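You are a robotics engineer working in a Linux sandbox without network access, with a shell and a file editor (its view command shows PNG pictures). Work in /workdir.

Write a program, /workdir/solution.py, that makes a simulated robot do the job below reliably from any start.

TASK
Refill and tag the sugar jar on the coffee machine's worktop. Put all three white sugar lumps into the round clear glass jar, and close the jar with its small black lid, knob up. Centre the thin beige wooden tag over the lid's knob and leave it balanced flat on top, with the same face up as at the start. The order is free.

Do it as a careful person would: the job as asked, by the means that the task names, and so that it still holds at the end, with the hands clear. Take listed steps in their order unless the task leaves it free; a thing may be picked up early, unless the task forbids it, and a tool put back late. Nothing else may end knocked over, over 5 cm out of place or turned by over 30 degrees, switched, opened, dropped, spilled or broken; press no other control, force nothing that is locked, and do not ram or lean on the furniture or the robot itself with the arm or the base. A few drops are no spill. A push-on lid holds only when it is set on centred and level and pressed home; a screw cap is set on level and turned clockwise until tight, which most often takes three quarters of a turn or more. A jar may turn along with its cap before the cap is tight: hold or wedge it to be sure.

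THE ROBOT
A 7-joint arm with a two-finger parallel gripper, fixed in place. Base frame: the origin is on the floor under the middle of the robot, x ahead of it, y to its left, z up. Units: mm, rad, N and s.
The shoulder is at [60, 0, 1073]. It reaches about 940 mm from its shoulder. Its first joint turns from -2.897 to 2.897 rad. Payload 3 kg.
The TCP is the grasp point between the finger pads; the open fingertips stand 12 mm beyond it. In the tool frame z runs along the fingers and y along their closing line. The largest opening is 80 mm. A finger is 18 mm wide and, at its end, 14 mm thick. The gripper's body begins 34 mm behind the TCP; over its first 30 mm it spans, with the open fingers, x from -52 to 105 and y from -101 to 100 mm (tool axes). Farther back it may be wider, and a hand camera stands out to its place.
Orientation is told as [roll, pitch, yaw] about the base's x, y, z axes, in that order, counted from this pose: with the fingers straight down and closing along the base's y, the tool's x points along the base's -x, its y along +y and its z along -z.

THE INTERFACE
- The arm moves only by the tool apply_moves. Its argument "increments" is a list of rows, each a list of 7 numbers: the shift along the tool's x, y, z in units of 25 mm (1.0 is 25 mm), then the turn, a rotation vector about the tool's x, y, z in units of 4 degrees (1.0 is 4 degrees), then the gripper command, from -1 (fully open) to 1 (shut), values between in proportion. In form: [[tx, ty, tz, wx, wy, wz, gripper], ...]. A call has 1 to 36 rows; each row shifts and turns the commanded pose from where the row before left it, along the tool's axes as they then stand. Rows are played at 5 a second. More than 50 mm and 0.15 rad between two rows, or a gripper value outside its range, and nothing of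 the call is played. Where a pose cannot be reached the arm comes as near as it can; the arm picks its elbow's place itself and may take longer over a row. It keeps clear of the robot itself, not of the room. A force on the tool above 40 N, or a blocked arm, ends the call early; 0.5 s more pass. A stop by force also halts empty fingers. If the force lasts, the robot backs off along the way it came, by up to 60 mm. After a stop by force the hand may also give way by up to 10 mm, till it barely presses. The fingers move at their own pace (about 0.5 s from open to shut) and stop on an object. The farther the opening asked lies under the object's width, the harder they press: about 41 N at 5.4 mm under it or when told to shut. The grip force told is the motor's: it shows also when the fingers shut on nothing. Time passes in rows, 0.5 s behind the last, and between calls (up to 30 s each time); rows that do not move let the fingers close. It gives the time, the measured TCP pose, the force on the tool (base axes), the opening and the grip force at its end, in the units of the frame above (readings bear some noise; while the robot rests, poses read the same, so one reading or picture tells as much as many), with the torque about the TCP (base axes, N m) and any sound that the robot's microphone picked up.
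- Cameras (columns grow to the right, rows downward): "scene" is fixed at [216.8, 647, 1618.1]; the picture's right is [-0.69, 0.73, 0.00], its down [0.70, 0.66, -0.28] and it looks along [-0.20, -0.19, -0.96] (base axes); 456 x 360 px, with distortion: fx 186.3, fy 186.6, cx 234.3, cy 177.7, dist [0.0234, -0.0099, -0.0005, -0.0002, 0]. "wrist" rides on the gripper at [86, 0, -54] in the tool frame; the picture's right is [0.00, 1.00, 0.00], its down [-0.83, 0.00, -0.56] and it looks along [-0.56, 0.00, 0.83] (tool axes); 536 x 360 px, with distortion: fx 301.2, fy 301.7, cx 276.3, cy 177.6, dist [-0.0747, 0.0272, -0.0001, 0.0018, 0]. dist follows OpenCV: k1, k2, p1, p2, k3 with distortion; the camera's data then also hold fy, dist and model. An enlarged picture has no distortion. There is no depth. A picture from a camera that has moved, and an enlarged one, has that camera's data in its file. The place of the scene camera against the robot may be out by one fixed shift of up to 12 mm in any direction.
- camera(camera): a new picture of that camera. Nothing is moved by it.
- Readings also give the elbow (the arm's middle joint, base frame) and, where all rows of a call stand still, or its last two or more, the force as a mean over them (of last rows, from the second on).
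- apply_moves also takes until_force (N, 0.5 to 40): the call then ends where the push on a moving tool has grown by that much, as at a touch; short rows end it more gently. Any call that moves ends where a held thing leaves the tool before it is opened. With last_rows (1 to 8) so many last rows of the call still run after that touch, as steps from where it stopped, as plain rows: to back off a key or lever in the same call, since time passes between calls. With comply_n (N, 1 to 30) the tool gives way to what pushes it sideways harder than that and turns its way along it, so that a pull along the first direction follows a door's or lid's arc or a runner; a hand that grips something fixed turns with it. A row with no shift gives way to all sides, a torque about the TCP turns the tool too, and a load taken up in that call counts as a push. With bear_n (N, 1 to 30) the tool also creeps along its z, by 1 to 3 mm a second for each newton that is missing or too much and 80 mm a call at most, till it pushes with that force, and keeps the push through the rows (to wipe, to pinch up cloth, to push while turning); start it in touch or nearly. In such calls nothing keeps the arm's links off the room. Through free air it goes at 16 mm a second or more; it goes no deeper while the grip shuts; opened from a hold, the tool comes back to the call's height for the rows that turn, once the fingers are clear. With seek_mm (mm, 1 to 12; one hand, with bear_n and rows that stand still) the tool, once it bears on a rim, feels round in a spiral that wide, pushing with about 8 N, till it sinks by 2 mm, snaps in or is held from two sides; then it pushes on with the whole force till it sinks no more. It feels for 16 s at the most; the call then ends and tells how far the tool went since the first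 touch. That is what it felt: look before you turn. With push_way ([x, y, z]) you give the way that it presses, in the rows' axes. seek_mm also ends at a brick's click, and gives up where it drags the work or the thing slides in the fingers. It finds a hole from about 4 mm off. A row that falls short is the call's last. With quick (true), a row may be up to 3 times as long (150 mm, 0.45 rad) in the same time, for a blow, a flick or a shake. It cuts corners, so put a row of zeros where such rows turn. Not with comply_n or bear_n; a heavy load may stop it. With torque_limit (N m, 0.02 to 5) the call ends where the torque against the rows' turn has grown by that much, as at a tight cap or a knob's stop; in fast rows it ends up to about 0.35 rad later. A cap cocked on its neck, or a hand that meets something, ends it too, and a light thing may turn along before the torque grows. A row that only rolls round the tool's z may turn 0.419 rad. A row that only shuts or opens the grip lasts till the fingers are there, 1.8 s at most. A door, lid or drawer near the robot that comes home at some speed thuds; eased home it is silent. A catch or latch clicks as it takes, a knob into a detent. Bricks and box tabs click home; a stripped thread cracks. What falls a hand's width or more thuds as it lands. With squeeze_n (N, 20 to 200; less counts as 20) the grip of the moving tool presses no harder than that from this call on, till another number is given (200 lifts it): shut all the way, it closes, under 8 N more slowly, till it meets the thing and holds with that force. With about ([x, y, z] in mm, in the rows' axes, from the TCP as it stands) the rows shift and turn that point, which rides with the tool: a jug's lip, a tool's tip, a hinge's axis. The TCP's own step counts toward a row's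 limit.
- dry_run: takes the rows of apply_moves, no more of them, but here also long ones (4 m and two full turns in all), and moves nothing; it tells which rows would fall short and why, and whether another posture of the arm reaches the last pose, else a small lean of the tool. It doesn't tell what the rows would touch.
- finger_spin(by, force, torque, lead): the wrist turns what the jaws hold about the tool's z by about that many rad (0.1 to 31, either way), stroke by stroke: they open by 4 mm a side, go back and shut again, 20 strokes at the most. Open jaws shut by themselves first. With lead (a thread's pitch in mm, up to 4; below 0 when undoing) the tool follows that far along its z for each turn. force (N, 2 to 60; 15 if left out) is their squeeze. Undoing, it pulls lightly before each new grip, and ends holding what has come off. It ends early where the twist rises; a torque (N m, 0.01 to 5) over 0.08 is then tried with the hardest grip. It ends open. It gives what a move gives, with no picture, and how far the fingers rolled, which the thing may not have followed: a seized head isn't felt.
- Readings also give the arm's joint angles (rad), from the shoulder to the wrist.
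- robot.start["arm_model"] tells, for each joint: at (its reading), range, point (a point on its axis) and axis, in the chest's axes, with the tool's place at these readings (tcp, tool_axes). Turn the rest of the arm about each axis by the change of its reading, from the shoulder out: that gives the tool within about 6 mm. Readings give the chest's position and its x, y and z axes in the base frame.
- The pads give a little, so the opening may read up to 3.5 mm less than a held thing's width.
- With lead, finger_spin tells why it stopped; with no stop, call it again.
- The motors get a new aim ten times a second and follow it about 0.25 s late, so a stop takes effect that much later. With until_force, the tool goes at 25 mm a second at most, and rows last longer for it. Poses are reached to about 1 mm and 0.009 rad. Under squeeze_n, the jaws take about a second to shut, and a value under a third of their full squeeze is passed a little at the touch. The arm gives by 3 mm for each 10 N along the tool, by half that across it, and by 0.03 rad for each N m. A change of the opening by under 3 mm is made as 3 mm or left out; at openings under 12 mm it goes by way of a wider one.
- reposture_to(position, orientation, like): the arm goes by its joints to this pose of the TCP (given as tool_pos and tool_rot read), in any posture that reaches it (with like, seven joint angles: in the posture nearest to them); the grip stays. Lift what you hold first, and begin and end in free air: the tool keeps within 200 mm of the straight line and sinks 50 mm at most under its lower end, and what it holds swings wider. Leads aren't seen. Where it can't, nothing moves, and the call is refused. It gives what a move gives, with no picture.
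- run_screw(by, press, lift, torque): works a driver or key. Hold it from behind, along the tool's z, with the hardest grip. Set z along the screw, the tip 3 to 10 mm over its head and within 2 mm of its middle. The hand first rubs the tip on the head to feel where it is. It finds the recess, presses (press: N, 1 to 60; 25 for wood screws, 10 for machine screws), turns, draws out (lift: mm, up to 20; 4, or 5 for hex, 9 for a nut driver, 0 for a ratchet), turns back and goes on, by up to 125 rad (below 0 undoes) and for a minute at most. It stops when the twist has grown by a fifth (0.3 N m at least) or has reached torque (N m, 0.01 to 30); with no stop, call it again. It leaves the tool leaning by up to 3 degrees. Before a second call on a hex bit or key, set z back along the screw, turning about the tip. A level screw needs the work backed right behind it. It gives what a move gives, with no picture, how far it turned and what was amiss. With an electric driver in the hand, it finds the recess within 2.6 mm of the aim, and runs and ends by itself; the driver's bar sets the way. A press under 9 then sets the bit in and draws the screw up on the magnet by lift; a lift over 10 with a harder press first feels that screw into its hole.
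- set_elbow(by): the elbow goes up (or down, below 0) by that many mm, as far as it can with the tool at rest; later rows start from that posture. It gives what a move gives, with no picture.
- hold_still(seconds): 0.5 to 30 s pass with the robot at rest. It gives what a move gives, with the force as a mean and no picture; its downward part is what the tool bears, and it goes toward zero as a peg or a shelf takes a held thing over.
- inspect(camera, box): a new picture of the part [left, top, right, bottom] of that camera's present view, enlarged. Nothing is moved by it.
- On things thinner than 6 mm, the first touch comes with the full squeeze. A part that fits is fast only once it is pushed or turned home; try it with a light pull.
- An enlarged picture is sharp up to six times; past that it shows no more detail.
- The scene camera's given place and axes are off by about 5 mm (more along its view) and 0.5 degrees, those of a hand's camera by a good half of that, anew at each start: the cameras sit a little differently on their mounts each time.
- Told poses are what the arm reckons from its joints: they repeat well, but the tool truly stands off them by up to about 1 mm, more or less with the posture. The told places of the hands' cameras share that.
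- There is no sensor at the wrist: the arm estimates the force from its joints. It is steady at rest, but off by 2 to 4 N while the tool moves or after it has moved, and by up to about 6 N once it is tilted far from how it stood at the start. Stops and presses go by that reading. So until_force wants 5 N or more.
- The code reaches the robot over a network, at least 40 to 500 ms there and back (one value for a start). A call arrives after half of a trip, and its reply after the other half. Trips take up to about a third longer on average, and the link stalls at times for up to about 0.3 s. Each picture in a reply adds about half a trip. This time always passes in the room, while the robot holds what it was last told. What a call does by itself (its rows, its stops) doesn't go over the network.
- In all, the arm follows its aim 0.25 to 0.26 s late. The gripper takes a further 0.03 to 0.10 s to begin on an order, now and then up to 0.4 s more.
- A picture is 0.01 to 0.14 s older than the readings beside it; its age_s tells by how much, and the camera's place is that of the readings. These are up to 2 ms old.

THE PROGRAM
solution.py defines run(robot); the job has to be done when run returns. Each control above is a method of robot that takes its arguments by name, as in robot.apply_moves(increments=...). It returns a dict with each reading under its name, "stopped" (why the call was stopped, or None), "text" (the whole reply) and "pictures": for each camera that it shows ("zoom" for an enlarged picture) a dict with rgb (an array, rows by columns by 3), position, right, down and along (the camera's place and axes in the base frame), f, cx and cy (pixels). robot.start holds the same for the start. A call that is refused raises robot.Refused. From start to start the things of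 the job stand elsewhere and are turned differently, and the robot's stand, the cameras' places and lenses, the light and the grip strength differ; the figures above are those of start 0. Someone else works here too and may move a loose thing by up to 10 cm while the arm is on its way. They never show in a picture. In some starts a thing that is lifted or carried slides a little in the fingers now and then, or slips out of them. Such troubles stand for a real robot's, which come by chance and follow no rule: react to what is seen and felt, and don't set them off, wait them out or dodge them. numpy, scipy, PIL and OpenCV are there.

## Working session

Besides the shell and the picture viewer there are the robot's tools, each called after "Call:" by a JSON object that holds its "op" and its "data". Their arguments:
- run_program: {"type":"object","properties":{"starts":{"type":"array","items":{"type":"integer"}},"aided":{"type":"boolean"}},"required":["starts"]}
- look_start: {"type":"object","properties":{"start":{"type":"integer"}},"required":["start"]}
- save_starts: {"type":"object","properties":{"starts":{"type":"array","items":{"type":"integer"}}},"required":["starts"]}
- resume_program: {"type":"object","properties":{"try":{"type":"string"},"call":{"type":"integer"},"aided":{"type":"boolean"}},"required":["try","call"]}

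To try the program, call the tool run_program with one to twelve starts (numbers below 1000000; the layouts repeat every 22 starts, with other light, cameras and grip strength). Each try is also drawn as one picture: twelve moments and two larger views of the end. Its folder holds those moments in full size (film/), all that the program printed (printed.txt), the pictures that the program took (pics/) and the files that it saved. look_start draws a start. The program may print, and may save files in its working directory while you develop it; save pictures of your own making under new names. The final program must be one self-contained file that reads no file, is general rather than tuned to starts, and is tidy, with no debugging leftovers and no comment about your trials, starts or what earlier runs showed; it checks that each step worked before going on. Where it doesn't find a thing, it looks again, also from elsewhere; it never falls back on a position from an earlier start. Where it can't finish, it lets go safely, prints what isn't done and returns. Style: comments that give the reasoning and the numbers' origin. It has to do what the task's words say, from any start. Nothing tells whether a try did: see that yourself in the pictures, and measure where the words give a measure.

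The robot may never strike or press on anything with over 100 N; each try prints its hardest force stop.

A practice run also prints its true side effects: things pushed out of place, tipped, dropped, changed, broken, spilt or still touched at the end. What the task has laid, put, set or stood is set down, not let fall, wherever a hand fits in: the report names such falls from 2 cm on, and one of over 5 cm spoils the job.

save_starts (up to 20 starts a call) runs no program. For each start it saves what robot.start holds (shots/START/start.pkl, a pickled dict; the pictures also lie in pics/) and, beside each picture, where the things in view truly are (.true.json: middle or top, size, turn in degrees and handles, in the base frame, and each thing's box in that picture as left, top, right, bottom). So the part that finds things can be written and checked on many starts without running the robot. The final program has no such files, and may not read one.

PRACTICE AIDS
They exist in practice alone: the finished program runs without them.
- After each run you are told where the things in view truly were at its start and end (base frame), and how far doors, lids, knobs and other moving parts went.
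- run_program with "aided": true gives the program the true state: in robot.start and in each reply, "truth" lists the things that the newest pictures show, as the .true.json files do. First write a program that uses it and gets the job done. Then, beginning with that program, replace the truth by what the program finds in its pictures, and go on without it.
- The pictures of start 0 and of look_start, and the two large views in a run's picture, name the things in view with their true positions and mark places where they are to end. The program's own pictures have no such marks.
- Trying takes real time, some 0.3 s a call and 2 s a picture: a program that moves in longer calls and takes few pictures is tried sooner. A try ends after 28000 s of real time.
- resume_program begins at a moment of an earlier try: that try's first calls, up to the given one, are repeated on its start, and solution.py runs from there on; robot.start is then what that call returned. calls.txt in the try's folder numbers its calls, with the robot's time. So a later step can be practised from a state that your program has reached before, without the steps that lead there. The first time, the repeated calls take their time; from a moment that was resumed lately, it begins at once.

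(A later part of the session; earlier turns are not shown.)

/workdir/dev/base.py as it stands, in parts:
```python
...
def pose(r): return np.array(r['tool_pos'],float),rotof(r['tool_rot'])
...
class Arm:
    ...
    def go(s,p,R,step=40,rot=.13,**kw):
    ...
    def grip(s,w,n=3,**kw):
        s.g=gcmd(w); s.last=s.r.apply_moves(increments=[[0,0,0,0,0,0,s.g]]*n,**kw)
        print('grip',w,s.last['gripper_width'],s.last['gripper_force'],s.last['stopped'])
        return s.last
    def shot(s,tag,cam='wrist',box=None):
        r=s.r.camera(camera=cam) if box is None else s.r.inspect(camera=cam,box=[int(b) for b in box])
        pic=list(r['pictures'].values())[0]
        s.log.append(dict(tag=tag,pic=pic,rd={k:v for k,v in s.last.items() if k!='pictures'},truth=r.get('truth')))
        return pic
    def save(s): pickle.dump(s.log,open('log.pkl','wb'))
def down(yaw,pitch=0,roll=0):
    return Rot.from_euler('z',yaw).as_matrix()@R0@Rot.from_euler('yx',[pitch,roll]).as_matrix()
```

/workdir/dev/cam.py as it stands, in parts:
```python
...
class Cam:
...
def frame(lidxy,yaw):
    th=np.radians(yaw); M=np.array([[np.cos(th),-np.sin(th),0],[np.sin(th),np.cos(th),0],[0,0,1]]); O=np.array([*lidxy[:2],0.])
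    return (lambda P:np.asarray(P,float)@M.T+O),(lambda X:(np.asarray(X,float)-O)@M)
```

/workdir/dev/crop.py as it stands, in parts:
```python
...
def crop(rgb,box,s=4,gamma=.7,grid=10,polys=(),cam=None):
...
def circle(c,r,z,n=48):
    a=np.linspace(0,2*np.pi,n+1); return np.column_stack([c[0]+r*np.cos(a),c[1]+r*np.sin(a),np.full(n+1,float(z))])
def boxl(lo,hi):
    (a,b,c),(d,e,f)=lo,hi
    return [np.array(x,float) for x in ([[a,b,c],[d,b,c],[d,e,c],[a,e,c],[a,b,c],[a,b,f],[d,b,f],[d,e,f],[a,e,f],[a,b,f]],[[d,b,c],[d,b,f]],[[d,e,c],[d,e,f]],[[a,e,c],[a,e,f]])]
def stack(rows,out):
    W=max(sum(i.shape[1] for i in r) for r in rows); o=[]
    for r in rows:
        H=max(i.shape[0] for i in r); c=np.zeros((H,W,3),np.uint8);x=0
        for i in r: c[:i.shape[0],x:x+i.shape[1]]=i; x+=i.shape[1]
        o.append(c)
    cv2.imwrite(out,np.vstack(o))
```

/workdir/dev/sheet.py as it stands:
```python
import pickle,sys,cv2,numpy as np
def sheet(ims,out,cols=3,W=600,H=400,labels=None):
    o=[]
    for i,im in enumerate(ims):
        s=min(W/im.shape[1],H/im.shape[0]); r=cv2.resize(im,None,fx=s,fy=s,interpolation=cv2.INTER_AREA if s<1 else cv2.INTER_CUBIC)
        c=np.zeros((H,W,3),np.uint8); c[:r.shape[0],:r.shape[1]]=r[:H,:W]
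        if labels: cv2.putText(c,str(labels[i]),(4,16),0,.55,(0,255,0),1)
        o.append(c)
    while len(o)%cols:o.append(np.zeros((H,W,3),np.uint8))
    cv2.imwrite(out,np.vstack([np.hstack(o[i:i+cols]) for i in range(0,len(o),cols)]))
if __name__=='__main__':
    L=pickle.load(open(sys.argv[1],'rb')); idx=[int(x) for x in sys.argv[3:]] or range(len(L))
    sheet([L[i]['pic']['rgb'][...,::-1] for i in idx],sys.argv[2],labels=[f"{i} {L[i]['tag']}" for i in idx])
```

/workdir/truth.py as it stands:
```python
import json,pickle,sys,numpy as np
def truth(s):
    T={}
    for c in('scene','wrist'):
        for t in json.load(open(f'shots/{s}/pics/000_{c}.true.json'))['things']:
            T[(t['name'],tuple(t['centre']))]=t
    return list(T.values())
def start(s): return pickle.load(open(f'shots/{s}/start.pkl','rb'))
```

View /workdir/pics/a.png

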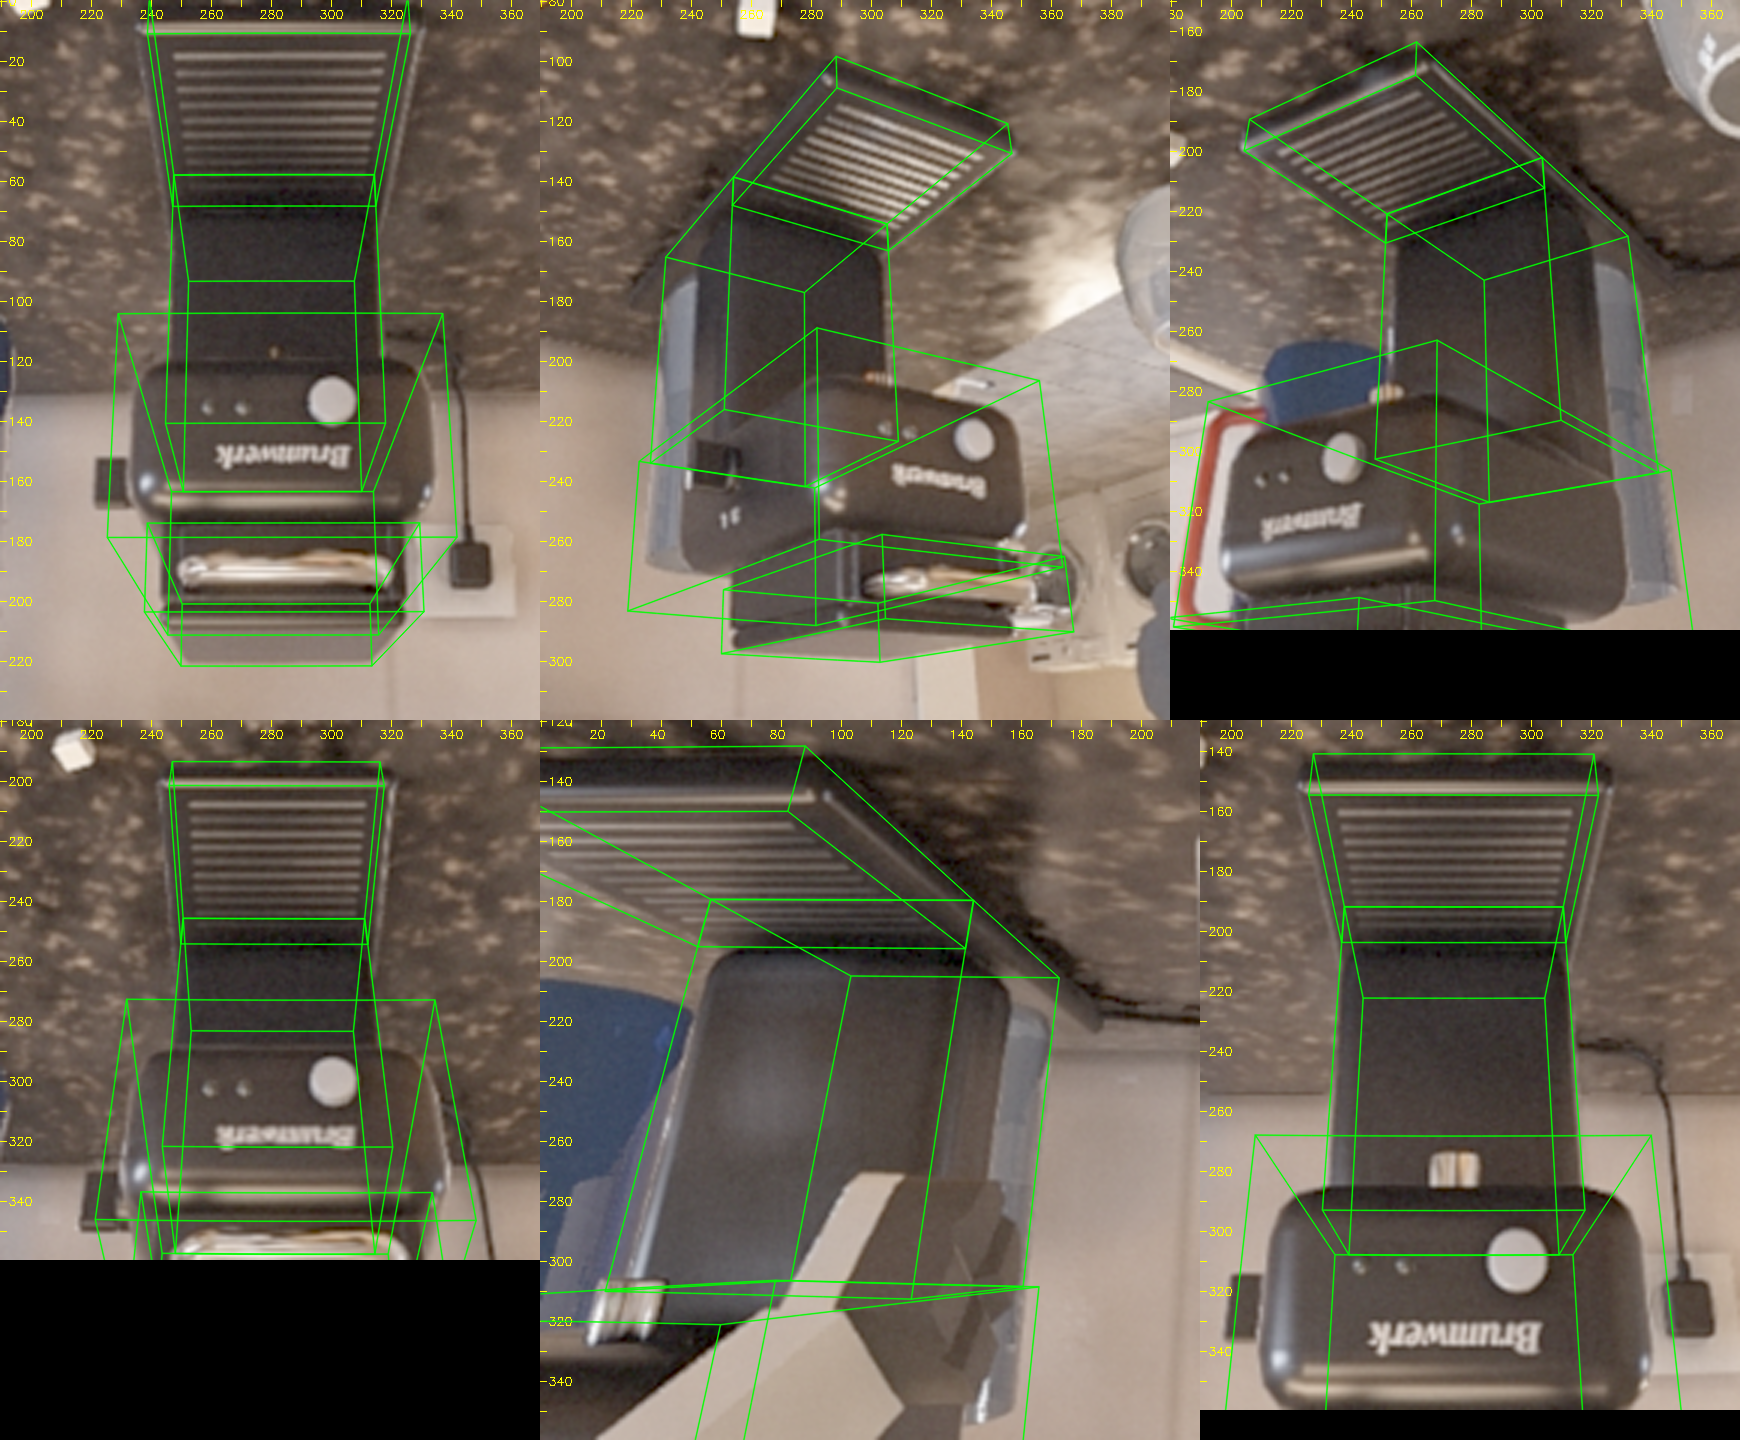

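```bash
cd /workdir; cat > dev/ex2.py <<'E'
def run(robot):
    a=Arm(robot)
    sc=robot.start['pictures']['scene']
    def zoom(tag,half=190,back=60):
        p,R=pose(a.last); d=p-R[:,2]*back-sc['position']; z=d@sc['along']
        x=sc['cx']+sc['f']*(d@sc['right'])/z; y=sc['cy']+sc['f']*(d@sc['down'])/z; h=half*sc['f']/z
        a.shot(tag,'scene',[max(0,x-h),max(0,y-h*.79),min(456,x+h),min(360,y+h*.79)])
    a.go([200,300,1300],down(0))
    a.go([400,100,1400],down(0))
    for y in(-90,-45,0,45,90,135,180):
        a.go([400,100,1400],down(np.radians(y))); zoom(f'y{y}')
        if y in(0,90): zoom(f'arm{y}',330,150)
    a.go([400,100,1400],down(np.radians(90)))
    a.go([400,100,1400],down(np.radians(0)))
    a.go([400,0,1440],down(0,0,-1.5)); zoom('below')
    a.grip(16); zoom('below16')
    a.go([400,100,1400],down(0)); a.go([400,100,1400],down(np.pi/2)); zoom('f16',80,10)
    r=robot.camera(camera='wrist'); print(r['text']); print(r.keys())
    r=robot.inspect(camera='wrist',box=[10.5,10,100,100]); print(r['text']); print(r.keys())
    a.save()
E
cat dev/base.py dev/ex2.py > solution.py
```

```text
(no output)
```

Call:
{"op": "run_program", "data": {"starts": [8], "aided": true}}

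```text
start 8: the program ran to its end; ended at 49 s after 29 calls; force stops 0; side effects: none; picture: runs/005_start8/film.png
truly, at the start (base frame, mm): sugar lump middle [148.0, 519.0, 921.0], turned 179.0 degrees; sugar lump jar middle [231.0, 663.0, 962.0], turned 30.0 degrees; sugar lump middle [113.0, 501.0, 921.0], turned 37.0 degrees; sugar lump middle [524.0, 471.0, 921.0], turned 112.0 degrees; sugar jar lid middle [502.0, 347.0, 941.0], turned -45.0 degrees; wooden jar tag middle [351.0, 381.0, 917.0], turned -150.0 degrees
truly, at the end (base frame, mm): sugar lump middle [148.0, 519.0, 921.0], turned 179.0 degrees; sugar lump jar middle [231.0, 663.0, 962.0], turned 30.0 degrees; sugar lump middle [113.0, 501.0, 921.0], turned 37.0 degrees; sugar lump middle [524.0, 471.0, 921.0], turned 112.0 degrees; sugar jar lid middle [502.0, 347.0, 941.0], turned -45.0 degrees; wooden jar tag middle [351.0, 381.0, 917.0], turned -150.0 degrees
truly, parts that move: brewer pod lid turns from 0 (shut) to 85 (open) degrees: -0 at the start, -0 to -0 on the way, -0 at the end; brewer cup size dial turns from 0 (shut) to 90 (open) degrees: 0 at the start, 0 to 0 on the way, 0 at the end
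go [ 200  300 1300] err [ 0.6 -0.8  0.2] [0.    0.    0.002] F [0.4, -0.2, 0.0] q [1.232, -0.656, -0.061, 2.089, -0.038, 1.707, 1.175] []
go [ 400  100 1400] err [-0.9 -0.2  1. ] [0.002 0.002 0.004] F [-0.9, -0.7, -0.2] q [1.19, -0.572, -0.511, 1.641, -0.293, 1.997, 0.623] []
go [ 400  100 1400] err [-0.3  1.2 -1.6] [-0.002   0.     -0.0032] F [-0.1, -3.0, -0.7] q [0.764, -0.483, -0.29, 1.66, -0.145, 1.944, 2.028] []
go [ 400  100 1400] err [ 0.2 -0.7  1. ] [ 0.      0.     -0.0016] F [-0.9, -1.6, 1.4] q [0.939, -0.508, -0.391, 1.646, -0.202, 1.965, 1.302] []
go [ 400  100 1400] err [ 0.  -0.4  0. ] [-0.     0.002  0.002] F [0.4, -1.2, -0.2] q [1.122, -0.552, -0.483, 1.644, -0.267, 1.984, 0.59] []
go [ 400  100 1400] err [ 0.6  1.4 -0.1] [ 0.0021 -0.005  -0.0034] F [-0.5, -0.5, 0.0] q [1.347, -0.625, -0.574, 1.639, -0.361, 2.016, -0.08] []
go [ 400  100 1400] err [-0.3 -0.6 -0.4] [-0.002  -0.003   0.0032] F [-0.2, -1.8, 0.7] q [1.578, -0.724, -0.635, 1.627, -0.475, 2.082, -0.747] []
go [ 400  100 1400] err [ 0.1 -0.5  0.1] [0.0014 0.0042 0.0018] F [0.7, -1.4, 0.7] q [1.817, -0.843, -0.665, 1.595, -0.59, 2.178, -1.388] []
go [ 400  100 1400] err [0.5 1.2 0.8] [ 0.002  -0.003  -0.0016] F [-1.8, -1.1, 0.2] q [2.04, -0.967, -0.639, 1.569, -0.719, 2.292, -2.023] []
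go [ 400  100 1400] err [-0.5  0.1 -0.6] [-0.007   0.005  -0.0048] F [0.7, 0.1, -0.4] q [1.573, -0.714, -0.641, 1.62, -0.464, 2.089, -0.747] []
go [ 400  100 1400] err [-0.8 -0.6 -0.8] [ 0.     0.002 -0.002] F [0.7, -0.7, 0.6] q [1.138, -0.562, -0.489, 1.649, -0.276, 1.984, 0.604] []
go [ 400    0 1440] err [ 1.3 -1.  -0.5] [ 0.006 -0.003  0.002] F [2.9, -2.4, 1.8] q [1.164, -1.321, -0.815, 2.164, 0.433, 1.204, 0.483] []
grip 16 16.1 0.0 None
go [ 400  100 1400] err [ 0.2  0.5 -0.2] [-0.005 -0.002 -0.004] F [-0.1, -2.3, 0.0] q [1.141, -0.557, -0.489, 1.646, -0.281, 1.986, 0.606] []
go [ 400  100 1400] err [-0.9  0.7 -0.2] [ 0.     -0.004   0.0072] F [-0.7, -1.3, 1.2] q [1.583, -0.726, -0.637, 1.625, -0.473, 2.084, -0.747] []
taken
dict_keys(['stopped', 'text', 'taken', 'truth', 'pictures'])
3.68 times; it has an f, cx and cy of its own
dict_keys(['stopped', 'text', '3.68 times; it has an f, cx and cy of its own', 'truth', 'pictures'])
```

```bash
cd /workdir; cat > dev/handview.py <<'E'
import sys; sys.path.insert(0,'dev')
from cam import *; from crop import *
R0=np.diag([-1.,1.,-1.])
L=pickle.load(open('runs/005_start8/log.pkl','rb'))
print([l['tag'] for l in L])
ims=[]
for l in L:
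    R=Rot.from_euler('xyz',l['rd']['tool_rot']).as_matrix()@R0; p=np.array(l['rd']['tool_pos'])
    B=boxl([-52,-101,-64],[105,100,-34])+[np.array([[0,0,12],[0,0,-300.]])]
    ims.append(crop(l['pic']['rgb'],[0,0,l['pic']['rgb'].shape[1],l['pic']['rgb'].shape[0]],1.3,polys=[b@R.T+p for b in B],cam=Cam(l['pic']),grid=0,gamma=.8))
stack([[ims[i] for i in r] for r in([0,1,2],[4,5,8],[9,10,11])],'pics/a.png')
E
python3 dev/handview.py
```

```text
['y-90', 'y-45', 'y0', 'arm0', 'y45', 'y90', 'arm90', 'y135', 'y180', 'below', 'below16', 'f16']
```

View /workdir/pics/a.png

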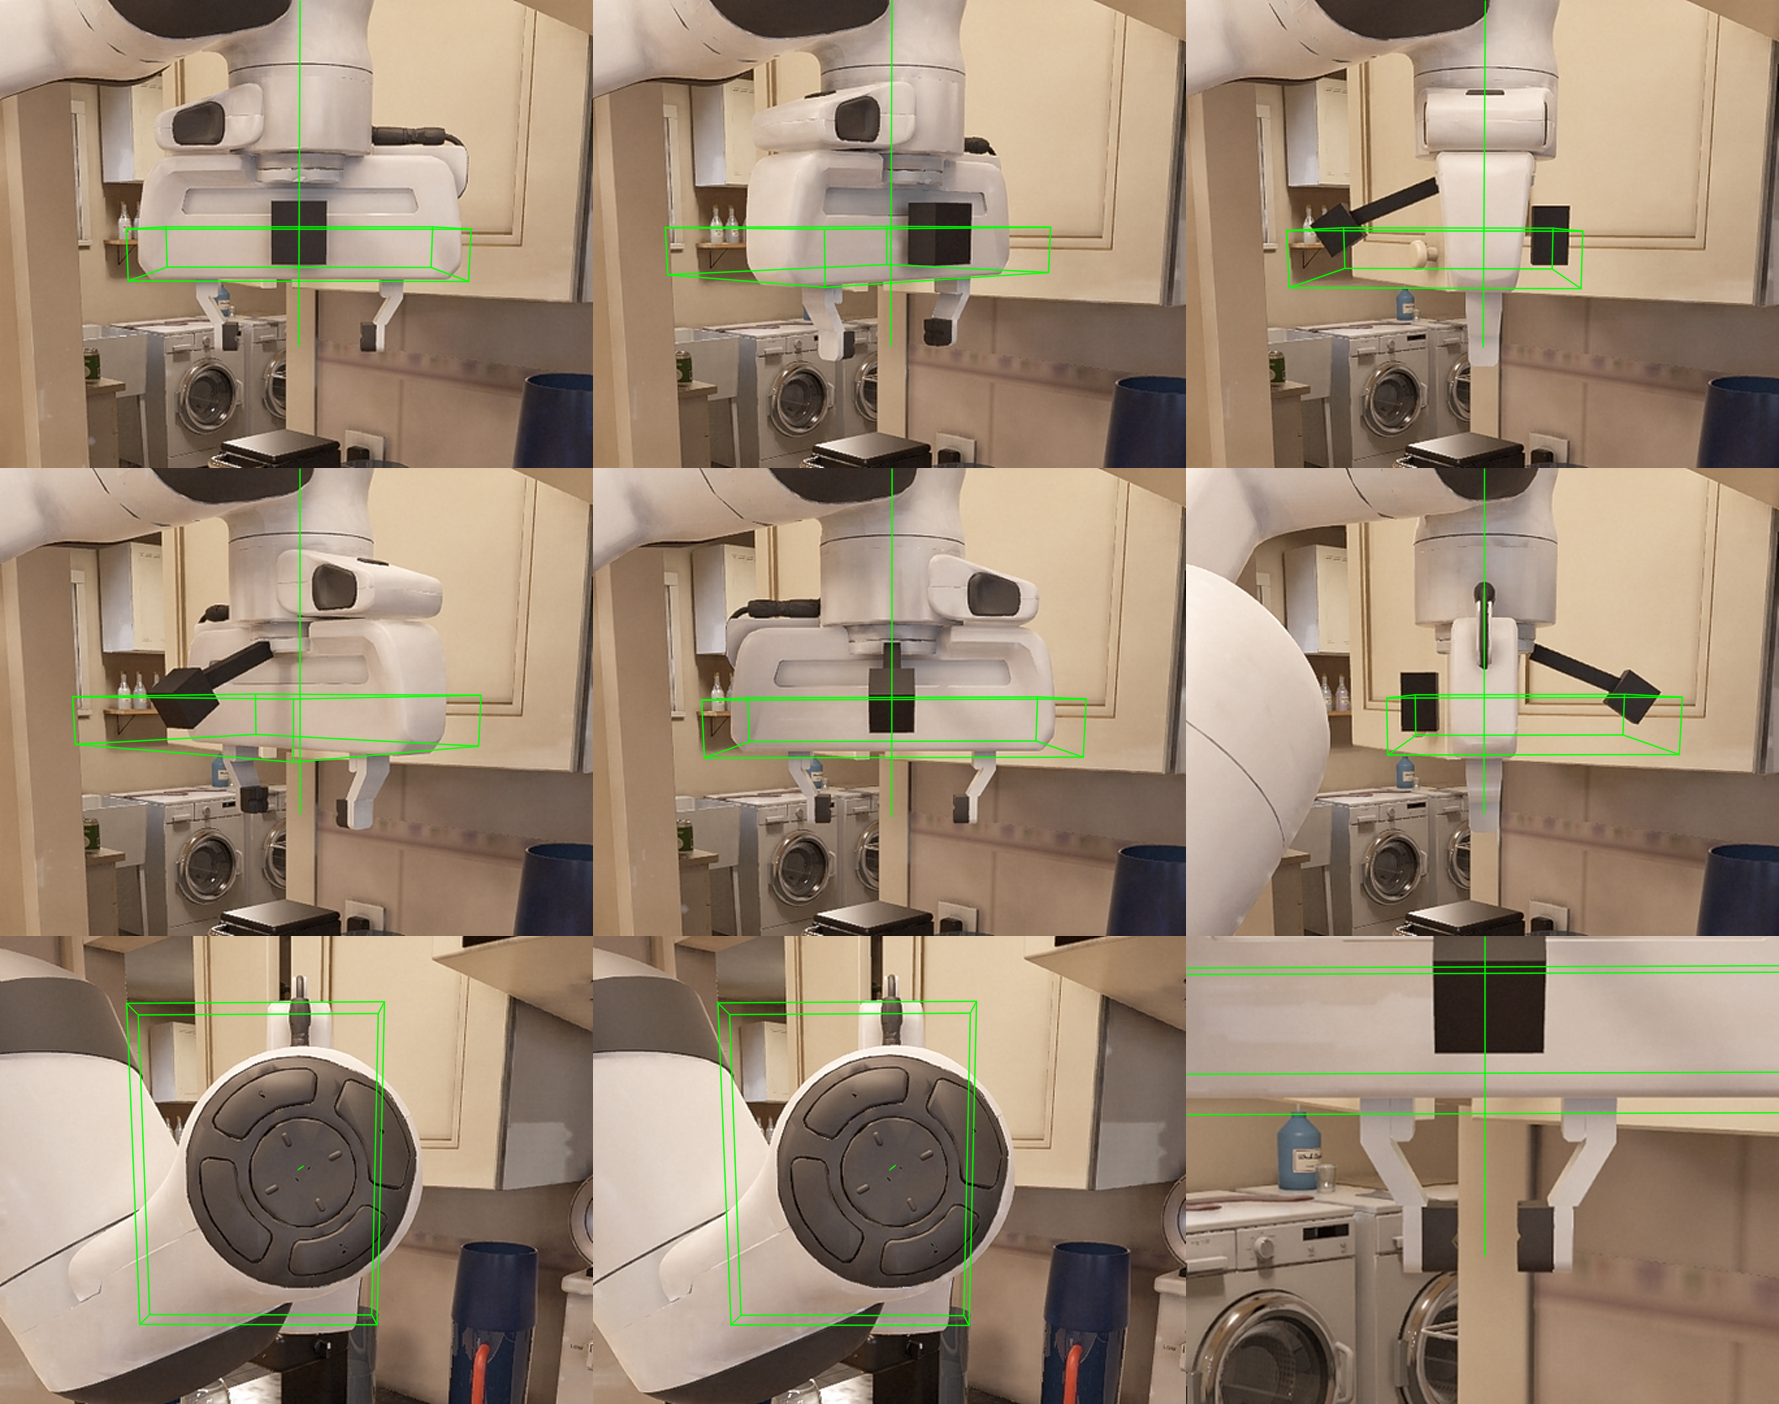

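```bash
cd /workdir; cat > dev/room.py <<'E'
import sys; sys.path.insert(0,'dev'); sys.path.insert(0,'.')
from cam import *; from crop import *; from truth import *
def dense(P): return np.concatenate([np.linspace(a,b,8) for a,b in zip(P[:-1],P[1:])])
B=boxl([-555,90,1380],[80,400,1900])+boxl([-555,-200,885],[85,400,915])+[circle([10,300],60,915),circle([10,300],60,1270)]+boxl([90,-220,885],[850,400,930])
ims=[]
for s,box in [(1,[0,0,400,300]),(6,[40,0,340,300]),(8,[130,0,430,300]),(3,[100,0,456,340]),(13,[230,0,456,280]),(18,[170,0,456,300])]:
    lid=[t for t in truth(s) if t['name']=='sugar jar lid'][0]; W,Wi=frame(lid['centre'],lid['yaw']); p=start(s)['pictures']['scene']
    ims.append(crop(p['rgb'],box,2,polys=[W(dense(b)) for b in B],cam=Cam(p),gamma=.8,grid=20))
stack([ims[:3],ims[3:]],'pics/a.png')
E
python3 dev/room.py; python3 - <<'E'
import sys; sys.path.insert(0,'dev')
from truth import *; from cam import *
R0=np.diag([-1.,1.,-1.])
for s in range(12):
    d=start(s); m=d['arm_model']; c=Cam(d['pictures']['wrist']); R=Rot.from_euler('xyz',d['tool_rot']).as_matrix()@R0
    A=np.array(m['tool_axes']).T
    print(s,np.round(R.T@(c.p-d['tool_pos']),2),np.round(R.T@c.R[:,2],4),np.round(R.T@c.R[:,0],4),'|',np.round(A.T@(c.p-m['tcp']-[0,0,1073]),2),np.round(A.T@c.R[:,2],4),np.round(A.T@c.R[:,0],4))
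E
```

```text
0 [ 86.8    0.47 -54.3 ] [-5.633e-01 -1.000e-04  8.262e-01] [3.e-04 1.e+00 3.e-04] | [ 87.     0.36 -54.3 ] [-0.5633  0.001   0.8262] [ 1.2e-03  1.0e+00 -4.0e-04]
1 [ 85.7   -0.72 -54.4 ] [-0.5632 -0.0017  0.8263] [-7.0e-04  1.0e+00  1.6e-03] | [ 85.57  -0.75 -54.44] [-0.5628 -0.0014  0.8265] [-4.0e-04  1.0e+00  1.5e-03]
2 [ 87.3   0.2 -54.4] [-5.621e-01  3.000e-04  8.271e-01] [1.6e-03 1.0e+00 7.0e-04] | [ 8.719e+01  3.000e-02 -5.442e+01] [-5.619e-01  2.000e-04  8.272e-01] [1.2e-03 1.0e+00 6.0e-04]
3 [ 85.72   0.19 -54.06] [-0.5631 -0.001   0.8264] [-2.0e-04  1.0e+00  1.1e-03] | [ 85.68   0.13 -54.22] [-5.625e-01 -3.000e-04  8.268e-01] [0.e+00 1.e+00 3.e-04]
4 [ 86.89  -0.57 -54.47] [-5.626e-01  1.000e-04  8.267e-01] [4.e-04 1.e+00 1.e-04] | [ 86.89  -0.52 -54.37] [-5.626e-01 -4.000e-04  8.267e-01] [1.e-04 1.e+00 5.e-04]
5 [ 86.89  -0.29 -53.97] [-5.623e-01  7.000e-04  8.269e-01] [ 9.e-04  1.e+00 -2.e-04] | [ 86.79  -0.35 -54.17] [-5.623e-01  4.000e-04  8.269e-01] [ 4.e-04  1.e+00 -2.e-04]
6 [ 85.4   -0.33 -54.5 ] [-5.629e-01 -8.000e-04  8.265e-01] [-1.6e-03  1.0e+00 -1.0e-04] | [ 85.48  -0.13 -54.53] [-5.626e-01  1.000e-04  8.267e-01] [-6.e-04  1.e+00 -6.e-04]
7 [ 85.89  -1.   -54.27] [-5.629e-01  6.000e-04  8.265e-01] [-5.0e-04  1.0e+00 -1.1e-03] | [ 86.02  -1.01 -54.32] [-5.634e-01  8.000e-04  8.262e-01] [-6.0e-04  1.0e+00 -1.4e-03]
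8 [ 87.2   -0.23 -54.4 ] [-5.633e-01 -6.000e-04  8.263e-01] [-2.e-04  1.e+00  6.e-04] | [ 87.16  -0.16 -54.47] [-5.626e-01 -2.000e-04  8.267e-01] [1.e-04 1.e+00 3.e-04]
9 [ 86.81  -0.2  -54.33] [-0.5633 -0.0018  0.8263] [-9.0e-04  1.0e+00  1.5e-03] | [ 86.96  -0.41 -54.4 ] [-0.5625 -0.0016  0.8268] [-9.0e-04  1.0e+00  1.3e-03]
10 [ 86.4  -0.7 -54.4] [-0.5612  0.001   0.8277] [ 8.e-04  1.e+00 -6.e-04] | [ 86.41  -0.88 -54.49] [-0.5613  0.0009  0.8276] [ 5.e-04  1.e+00 -7.e-04]
11 [ 85.61   0.26 -54.23] [-0.5639  0.002   0.8258] [ 3.0e-04  1.0e+00 -2.3e-03] | [ 85.56   0.19 -54.41] [-0.5632  0.0014  0.8263] [ 5.0e-04  1.0e+00 -1.4e-03]
```

View /workdir/pics/a.png

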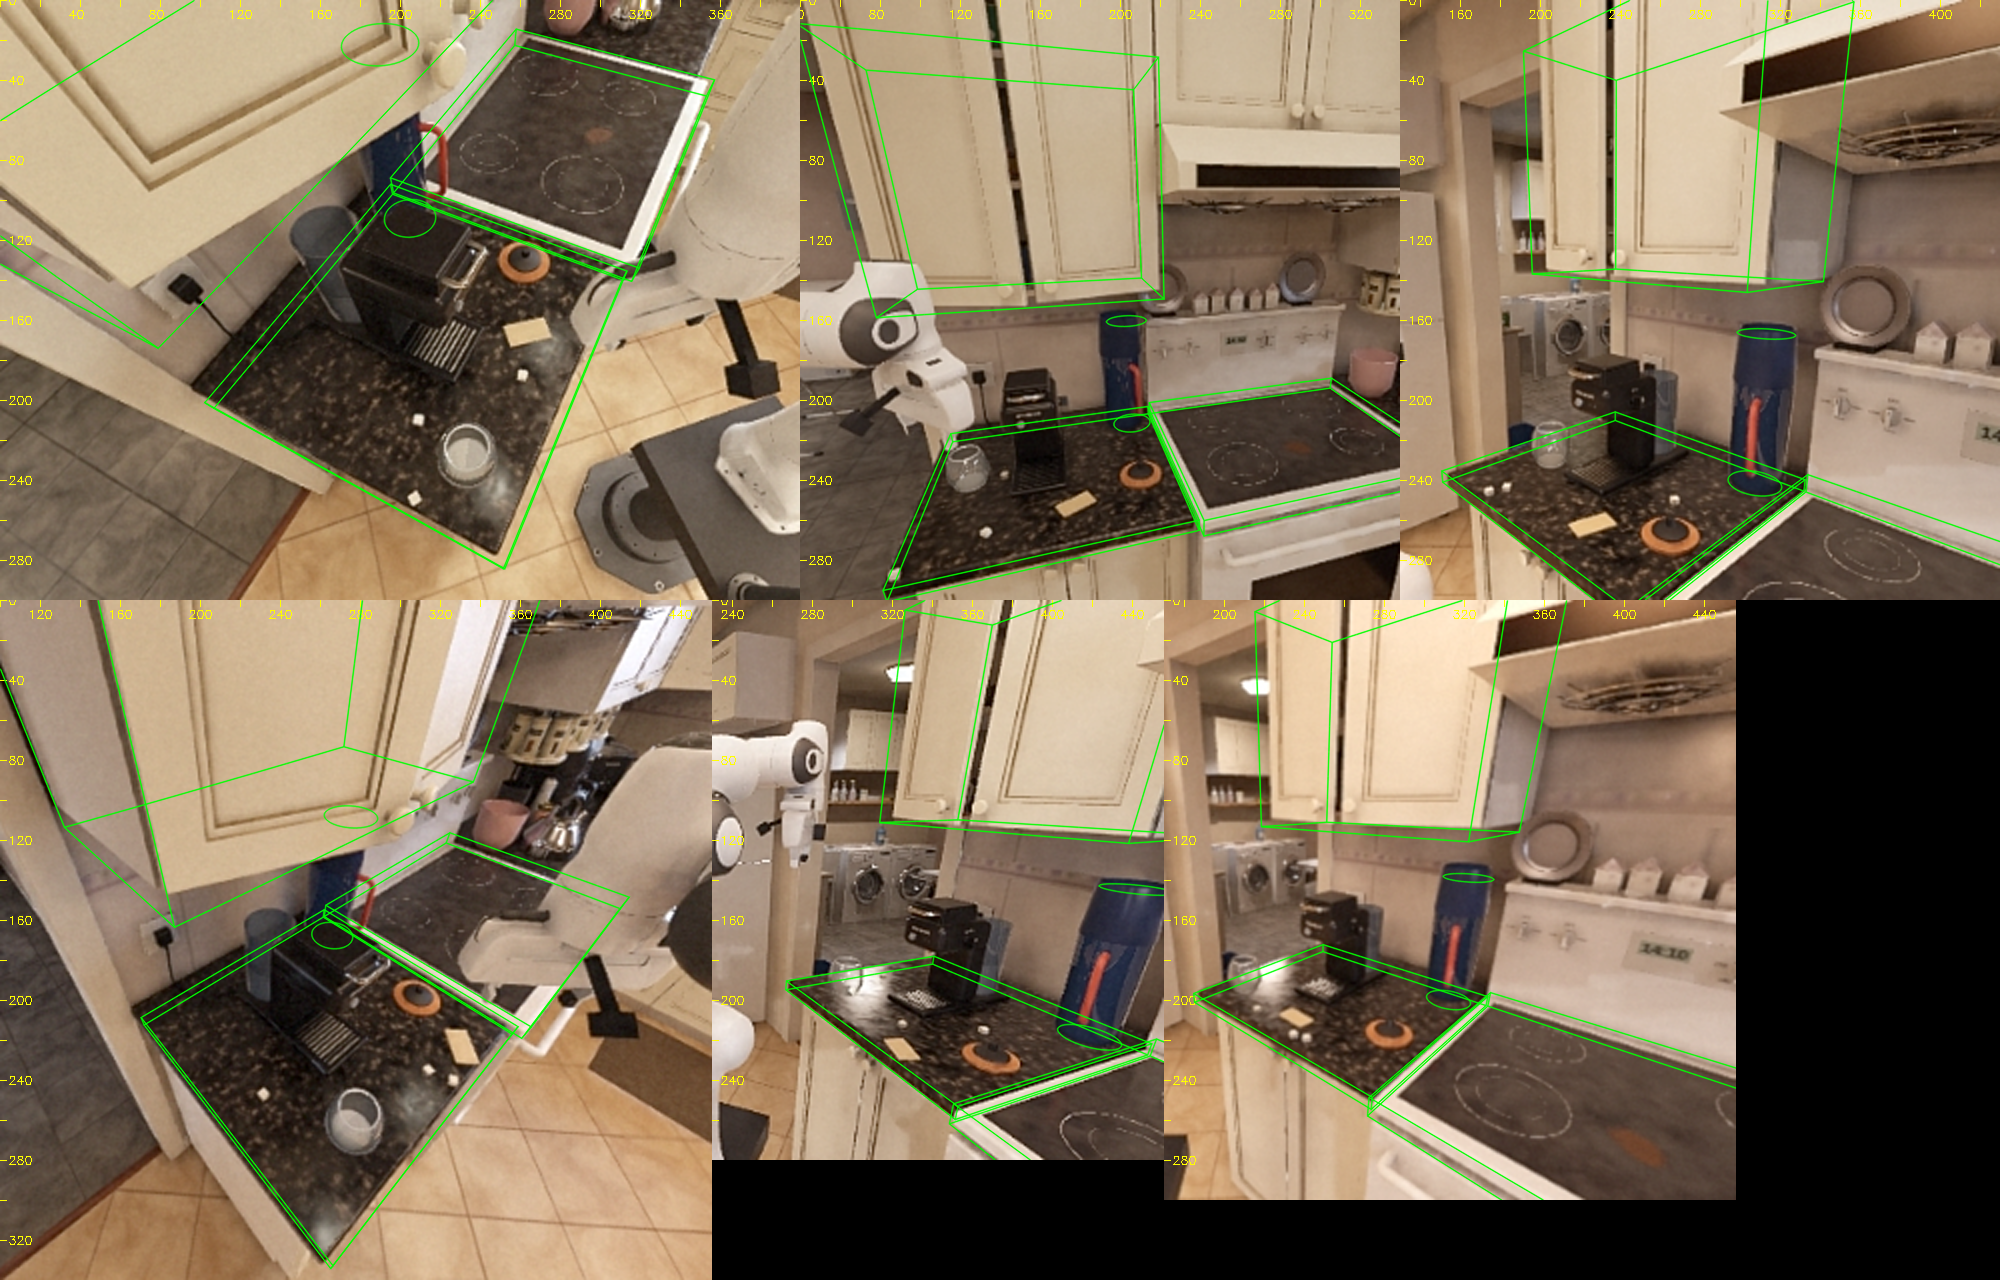

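```bash
cd /workdir; cat > dev/ex3.py <<'E'
def run(robot):
    a=Arm(robot)
    def things(): 
        T=robot.camera(camera='scene')['truth']; return T
    T=things()
    g=lambda n:[t for t in T if t['name']==n]
    lid=g('sugar jar lid')[0]; jar=g('sugar lump jar')[0]; tag=g('wooden jar tag')[0]
    lump=min(g('sugar lump'),key=lambda t:t['centre'][1])
    Y=np.radians(lid['yaw'])+np.pi/2
    near=lambda y,per:Y+(y-Y+per/2)%per-per/2
    at=lambda t,z:np.array(t['centre'][:2]+[z])
    def touch(dz,f=5):
        p,R=pose(a.last); r=a.go(p-[0,0,dz],R,step=2,until_force=f); print('touch',r['stopped'],r['tool_pos'],r['ft_force'],r['ft_torque']); return r
    def show(): print([(t['name'],t['centre'],t['yaw'],t['tilt'],t['foot_top_z']) for t in things() if 'size' in t and 'brew' not in t['name']])
    R=down(near(np.radians(lump['yaw']),np.pi/2))
    a.go(at(lump,1100),R); a.grip(34); a.go(at(lump,960),R); a.shot('lump0'); a.go(at(lump,933),R,step=10); a.shot('lump1')
    a.grip(0,6,squeeze_n=20); a.shot('lump2')
    a.go(at(lump,1040),R); a.shot('lump3'); R=down(Y); a.go(at(jar,1040),R); a.shot('lump4'); a.go(at(jar,1010),R,step=10)
    touch(30); a.shot('lump5'); p,_=pose(a.last); a.go(p+[0,0,4],R); a.grip(20); print(a.last['text']); a.shot('lump6'); a.go(at(jar,1060),R); a.shot('lump7'); show()
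    a.grip(40); a.go(at(jar,1100)-[80,80,0],R); a.go(at(lid,1100)-[80,80,0],R); a.go(at(lid,1000),R); a.go(at(lid,955),R,step=15); a.shot('lid0'); a.grip(0,6,squeeze_n=200); a.shot('lid1')
    a.go(at(lid,1050),R); a.shot('lid2'); a.shot('lid2s','scene'); a.go(at(lid,1060)-[80,80,0],R); a.go(at(jar,1060),R); a.shot('lid3')
    touch(40); a.shot('lid4'); show(); touch(10,12); show(); a.grip(40); a.go(at(jar,1100),R); a.shot('lid5'); show()
    R=down(near(np.radians(tag['yaw']),np.pi))
    a.grip(70); a.go(at(tag,1100),R); a.go(at(tag,940),R); a.shot('tag0'); touch(20); p,_=pose(a.last); a.go(p+[0,0,1.5],R); a.grip(0,6,squeeze_n=20); a.shot('tag1')
    a.go(at(tag,1080),R); a.shot('tag2'); show(); a.go(at(jar,1080),R); a.shot('tag3'); touch(40); a.shot('tag4'); show(); a.grip(70); a.go(at(jar,1120),R); a.shot('tag5'); show()
    a.save()
E
cat dev/base.py dev/ex3.py > solution.py
```

```text
(no output)
```

Call:
{"op": "run_program", "data": {"starts": [10], "aided": true}}

```text
start 10: the program ran to its end; ended at 88 s after 65 calls; force stops 0; side effects: none; picture: runs/006_start10/film.png
truly, at the start (base frame, mm): sugar lump middle [373.0, 758.0, 921.0], turned 82.0 degrees; sugar lump jar middle [303.0, 622.0, 962.0], turned 174.0 degrees; sugar lump middle [405.0, 552.0, 921.0], turned -29.0 degrees; sugar lump middle [437.0, 450.0, 921.0], turned 68.0 degrees; sugar jar lid middle [679.0, 382.0, 941.0], turned -45.0 degrees; wooden jar tag middle [540.0, 316.0, 917.0], turned 125.0 degrees
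truly, at the end (base frame, mm): sugar lump middle [373.0, 758.0, 921.0], turned 82.0 degrees; sugar lump jar middle [303.0, 622.0, 962.0], turned 176.0 degrees; sugar lump middle [306.0, 620.0, 927.0], turned 48.0 degrees; sugar jar lid middle [304.0, 622.0, 1022.0], turned -49.0 degrees; wooden jar tag middle [302.0, 623.0, 1042.0], turned 125.0 degrees; brewer pod lid middle [546.0, 616.0, 1190.0], turned to -0.0 degrees (shut 0.0, open 85.0); pod coffee brewer middle [608.0, 679.0, 1043.0], turned -45.0 degrees; brewer water tank middle [677.0, 748.0, 1033.0], turned -45.0 degrees
truly, parts that move: brew button slides from 0 (shut) to 3 (open) mm: -0 at the start, -0 to -0 on the way, -0 at the end; brewer pod lid turns from 0 (shut) to 85 (open) degrees: -0 at the start, -0 to -0 on the way, -0 at the end; range back left knob turns from 0 (shut) to 270 (open) degrees: 0 at the start, 0 to 0 on the way, 0 at the end; coffee corner cupboard right door turns from 0 (shut) to 100 (open) degrees: 0 at the start, 0 to 0 on the way, 0 at the end
[0.4, -0.6, 0.2] q [0.368, 0.073, 0.216, 1.955, -0.012, 1.115, -1.592] []
[('sugar lump', [373.0, 758.0, 921.0], 82.0, 0, [915.0, 927.0]), ('sugar lump jar', [303.0, 622.0, 962.0], 176.0, 0, [915.0, 1010.0]), ('sugar lump', [405.0, 552.0, 921.0], -29.0, 0, [915.0, 927.0]), ('sugar lump', [306.0, 620.0, 927.0], 48.0, 0, [921.0, 933.0]), ('sugar jar lid', [304.0, 622.0, 1022.0], -49.0, 0, [1004.0, 1040.0]), ('wooden jar tag', [539.0, 316.0, 1069.0], 125.0, 0, [1067.0, 1071.0]), ('cork coaster', [679.0, 382.0, 919.0], -45.0, 0, [915.0, 923.0]), ('water pitcher', [891.0, 576.0, 1100.0], -25.0, 0, [915.0, 1285.0])]
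go [ 303.  622. 1080.] err [-0.6  0.1 -2. ] [-0.0016 -0.0012  0.0053] F [0.6, -0.1, -0.2] q [0.806, 0.405, 0.476, 1.546, -0.194, 1.239, -0.873] []
STOP time_s: 83.1
tool_pos: [302.4, 621.9, 1053.4]
tool_rot: [0.0, 0.004, 2.187]
ft_force: [-0.5, -0.3, 1.3]
ft_torque: [0.05, 0.02, 0.2]
gripper_width: 47.1
gripper_force: 18.0
joint angles: [0.806, 0.419, 0.473, 1.59, -0.204, 1.183, -0.864]
elbow: [168.0, 167.1, 1332.0]
joints allow a turn about the tool's z of: [2.967, -3.142]
chest position: [-0.2, 0.1, 1073.0]
chest axes: [[1.0, 0.0, 0.0], [0.0, 1.0, 0.0], [0.0, 0.0, 1.0]]
stopped in row 16: the force on the tool changed by as much as was asked; the commanded pose now lies on the row's line, as far along as the tool got
go [ 302.4  622.1 1038. ] err [ 0.  -0.2 15.4] [-0.0016 -0.0012  0.    ] F [-0.5, -0.3, 1.3] q [0.806, 0.419, 0.473, 1.59, -0.204, 1.183, -0.864] []
touch stopped in row 16: the force on the tool changed by as much as was asked; the commanded pose now lies on the row's line, as far along as the tool got [302.4, 621.9, 1053.4] [-0.5, -0.3, 1.3] [0.05, 0.02, 0.2]
[('sugar lump', [373.0, 758.0, 921.0], 82.0, 0, [915.0, 927.0]), ('sugar lump jar', [303.0, 622.0, 962.0], 176.0, 0, [915.0, 1010.0]), ('sugar lump', [306.0, 620.0, 927.0], 48.0, 0, [921.0, 933.0]), ('sugar jar lid', [304.0, 622.0, 1022.0], -49.0, 0, [1004.0, 1040.0]), ('wooden jar tag', [302.0, 623.0, 1042.0], 125.0, 0, [1040.0, 1044.0])]
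grip 70 70.1 0.0 None
go [ 303.  622. 1120.] err [-0.1 -0.3  0. ] [-0.0013 -0.0034 -0.0057] F [-0.4, -0.3, -1.1] q [0.81, 0.389, 0.483, 1.461, -0.185, 1.337, -0.871] []
[('sugar lump', [373.0, 758.0, 921.0], 82.0, 0, [915.0, 927.0]), ('sugar lump jar', [303.0, 622.0, 962.0], 176.0, 0, [915.0, 1010.0]), ('sugar jar lid', [304.0, 622.0, 1022.0], -49.0, 0, [1004.0, 1040.0]), ('wooden jar tag', [302.0, 623.0, 1042.0], 125.0, 0, [1040.0, 1044.0])]
```

```bash
cd /workdir; grep -E "^(touch|grip |\[\(|stopped)" runs/006_start10/printed.txt | sed 's/the force on the tool changed.*tool got//; s/sugar //g' | cut -c1-420; python3 -c "
import pickle;print([(i,l['tag']) for i,l in enumerate(pickle.load(open('runs/006_start10/log.pkl','rb')))])"; python3 dev/sheet.py runs/006_start10/log.pkl pics/a.png 1 3 4 5 7 8 10 12 13 14 16 20
```

```text
grip 34 33.9 0.1 None
grip 0 15.2 20.4 None
stopped in row 13: 
touch stopped in row 13:  [303.2, 622.2, 991.2] [0.2, -2.1, 1.2] [0.16, 0.13, 0.17]
grip 20 20.1 0.0 None
[('lump', [373.0, 758.0, 921.0], 82.0, 0, [915.0, 927.0]), ('lump jar', [303.0, 622.0, 962.0], 176.0, 0, [915.0, 1010.0]), ('lump', [405.0, 552.0, 921.0], -29.0, 0, [915.0, 927.0]), ('lump', [306.0, 620.0, 927.0], 48.0, 0, [921.0, 933.0])]
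grip 40 40.2 0.1 None
grip 0 17.0 42.3 None
stopped in row 14: 
touch stopped in row 14:  [303.9, 622.3, 1037.8] [0.9, -0.8, 0.8] [0.2, 0.05, 0.18]
[('lump', [373.0, 758.0, 921.0], 82.0, 0, [915.0, 927.0]), ('lump jar', [303.0, 622.0, 962.0], 176.0, 0, [915.0, 1010.0]), ('lump', [405.0, 552.0, 921.0], -29.0, 0, [915.0, 927.0]), ('lump', [306.0, 620.0, 927.0], 48.0, 0, [921.0, 933.0]), ('jar lid', [304.0, 622.0, 1022.0], -49.0, 0, [1004.0, 1040.0])]
stopped in row 5: 
touch stopped in row 5:  [304.0, 622.4, 1037.8] [0.3, -1.8, 0.4] [0.35, 0.0, 0.19]
[('lump', [373.0, 758.0, 921.0], 82.0, 0, [915.0, 927.0]), ('lump jar', [303.0, 622.0, 962.0], 176.0, 0, [915.0, 1010.0]), ('lump', [405.0, 552.0, 921.0], -29.0, 0, [915.0, 927.0]), ('lump', [306.0, 620.0, 927.0], 48.0, 0, [921.0, 933.0]), ('jar lid', [304.0, 622.0, 1022.0], -49.0, 0, [1004.0, 1040.0])]
grip 40 40.0 0.1 None
[('lump', [373.0, 758.0, 921.0], 82.0, 0, [915.0, 927.0]), ('lump jar', [303.0, 622.0, 962.0], 176.0, 0, [915.0, 1010.0]), ('lump', [405.0, 552.0, 921.0], -29.0, 0, [915.0, 927.0]), ('lump', [306.0, 620.0, 927.0], 48.0, 0, [921.0, 933.0]), ('jar lid', [304.0, 622.0, 1022.0], -49.0, 0, [1004.0, 1040.0])]
grip 70 70.0 0.1 None
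stopped in row 9: 
touch stopped in row 9:  [541.1, 316.0, 927.3] [0.4, 0.0, 1.7] [0.08, 0.19, 0.19]
grip 0 47.0 20.6 None
[('lump', [373.0, 758.0, 921.0], 82.0, 0, [915.0, 927.0]), ('lump jar', [303.0, 622.0, 962.0], 176.0, 0, [915.0, 1010.0]), ('lump', [405.0, 552.0, 921.0], -29.0, 0, [915.0, 927.0]), ('lump', [306.0, 620.0, 927.0], 48.0, 0, [921.0, 933.0]), ('jar lid', [304.0, 622.0, 1022.0], -49.0, 0, [1004.0, 1040.0]), ('wooden jar tag', [539.0, 316.0, 1069.0], 125.0, 0, [1067.0, 1071.0]), ('cork coaster', [679.0, 382.0, 919.0], -45
stopped in row 16: 
touch stopped in row 16:  [302.4, 621.9, 1053.4] [-0.5, -0.3, 1.3] [0.05, 0.02, 0.2]
[('lump', [373.0, 758.0, 921.0], 82.0, 0, [915.0, 927.0]), ('lump jar', [303.0, 622.0, 962.0], 176.0, 0, [915.0, 1010.0]), ('lump', [306.0, 620.0, 927.0], 48.0, 0, [921.0, 933.0]), ('jar lid', [304.0, 622.0, 1022.0], -49.0, 0, [1004.0, 1040.0]), ('wooden jar tag', [302.0, 623.0, 1042.0], 125.0, 0, [1040.0, 1044.0])]
grip 70 70.1 0.0 None
[('lump', [373.0, 758.0, 921.0], 82.0, 0, [915.0, 927.0]), ('lump jar', [303.0, 622.0, 962.0], 176.0, 0, [915.0, 1010.0]), ('jar lid', [304.0, 622.0, 1022.0], -49.0, 0, [1004.0, 1040.0]), ('wooden jar tag', [302.0, 623.0, 1042.0], 125.0, 0, [1040.0, 1044.0])]
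[(0, 'lump0'), (1, 'lump1'), (2, 'lump2'), (3, 'lump3'), (4, 'lump4'), (5, 'lump5'), (6, 'lump6'), (7, 'lump7'), (8, 'lid0'), (9, 'lid1'), (10, 'lid2'), (11, 'lid2s'), (12, 'lid3'), (13, 'lid4'), (14, 'lid5'), (15, 'tag0'), (16, 'tag1'), (17, 'tag2'), (18, 'tag3'), (19, 'tag4'), (20, 'tag5')]
```

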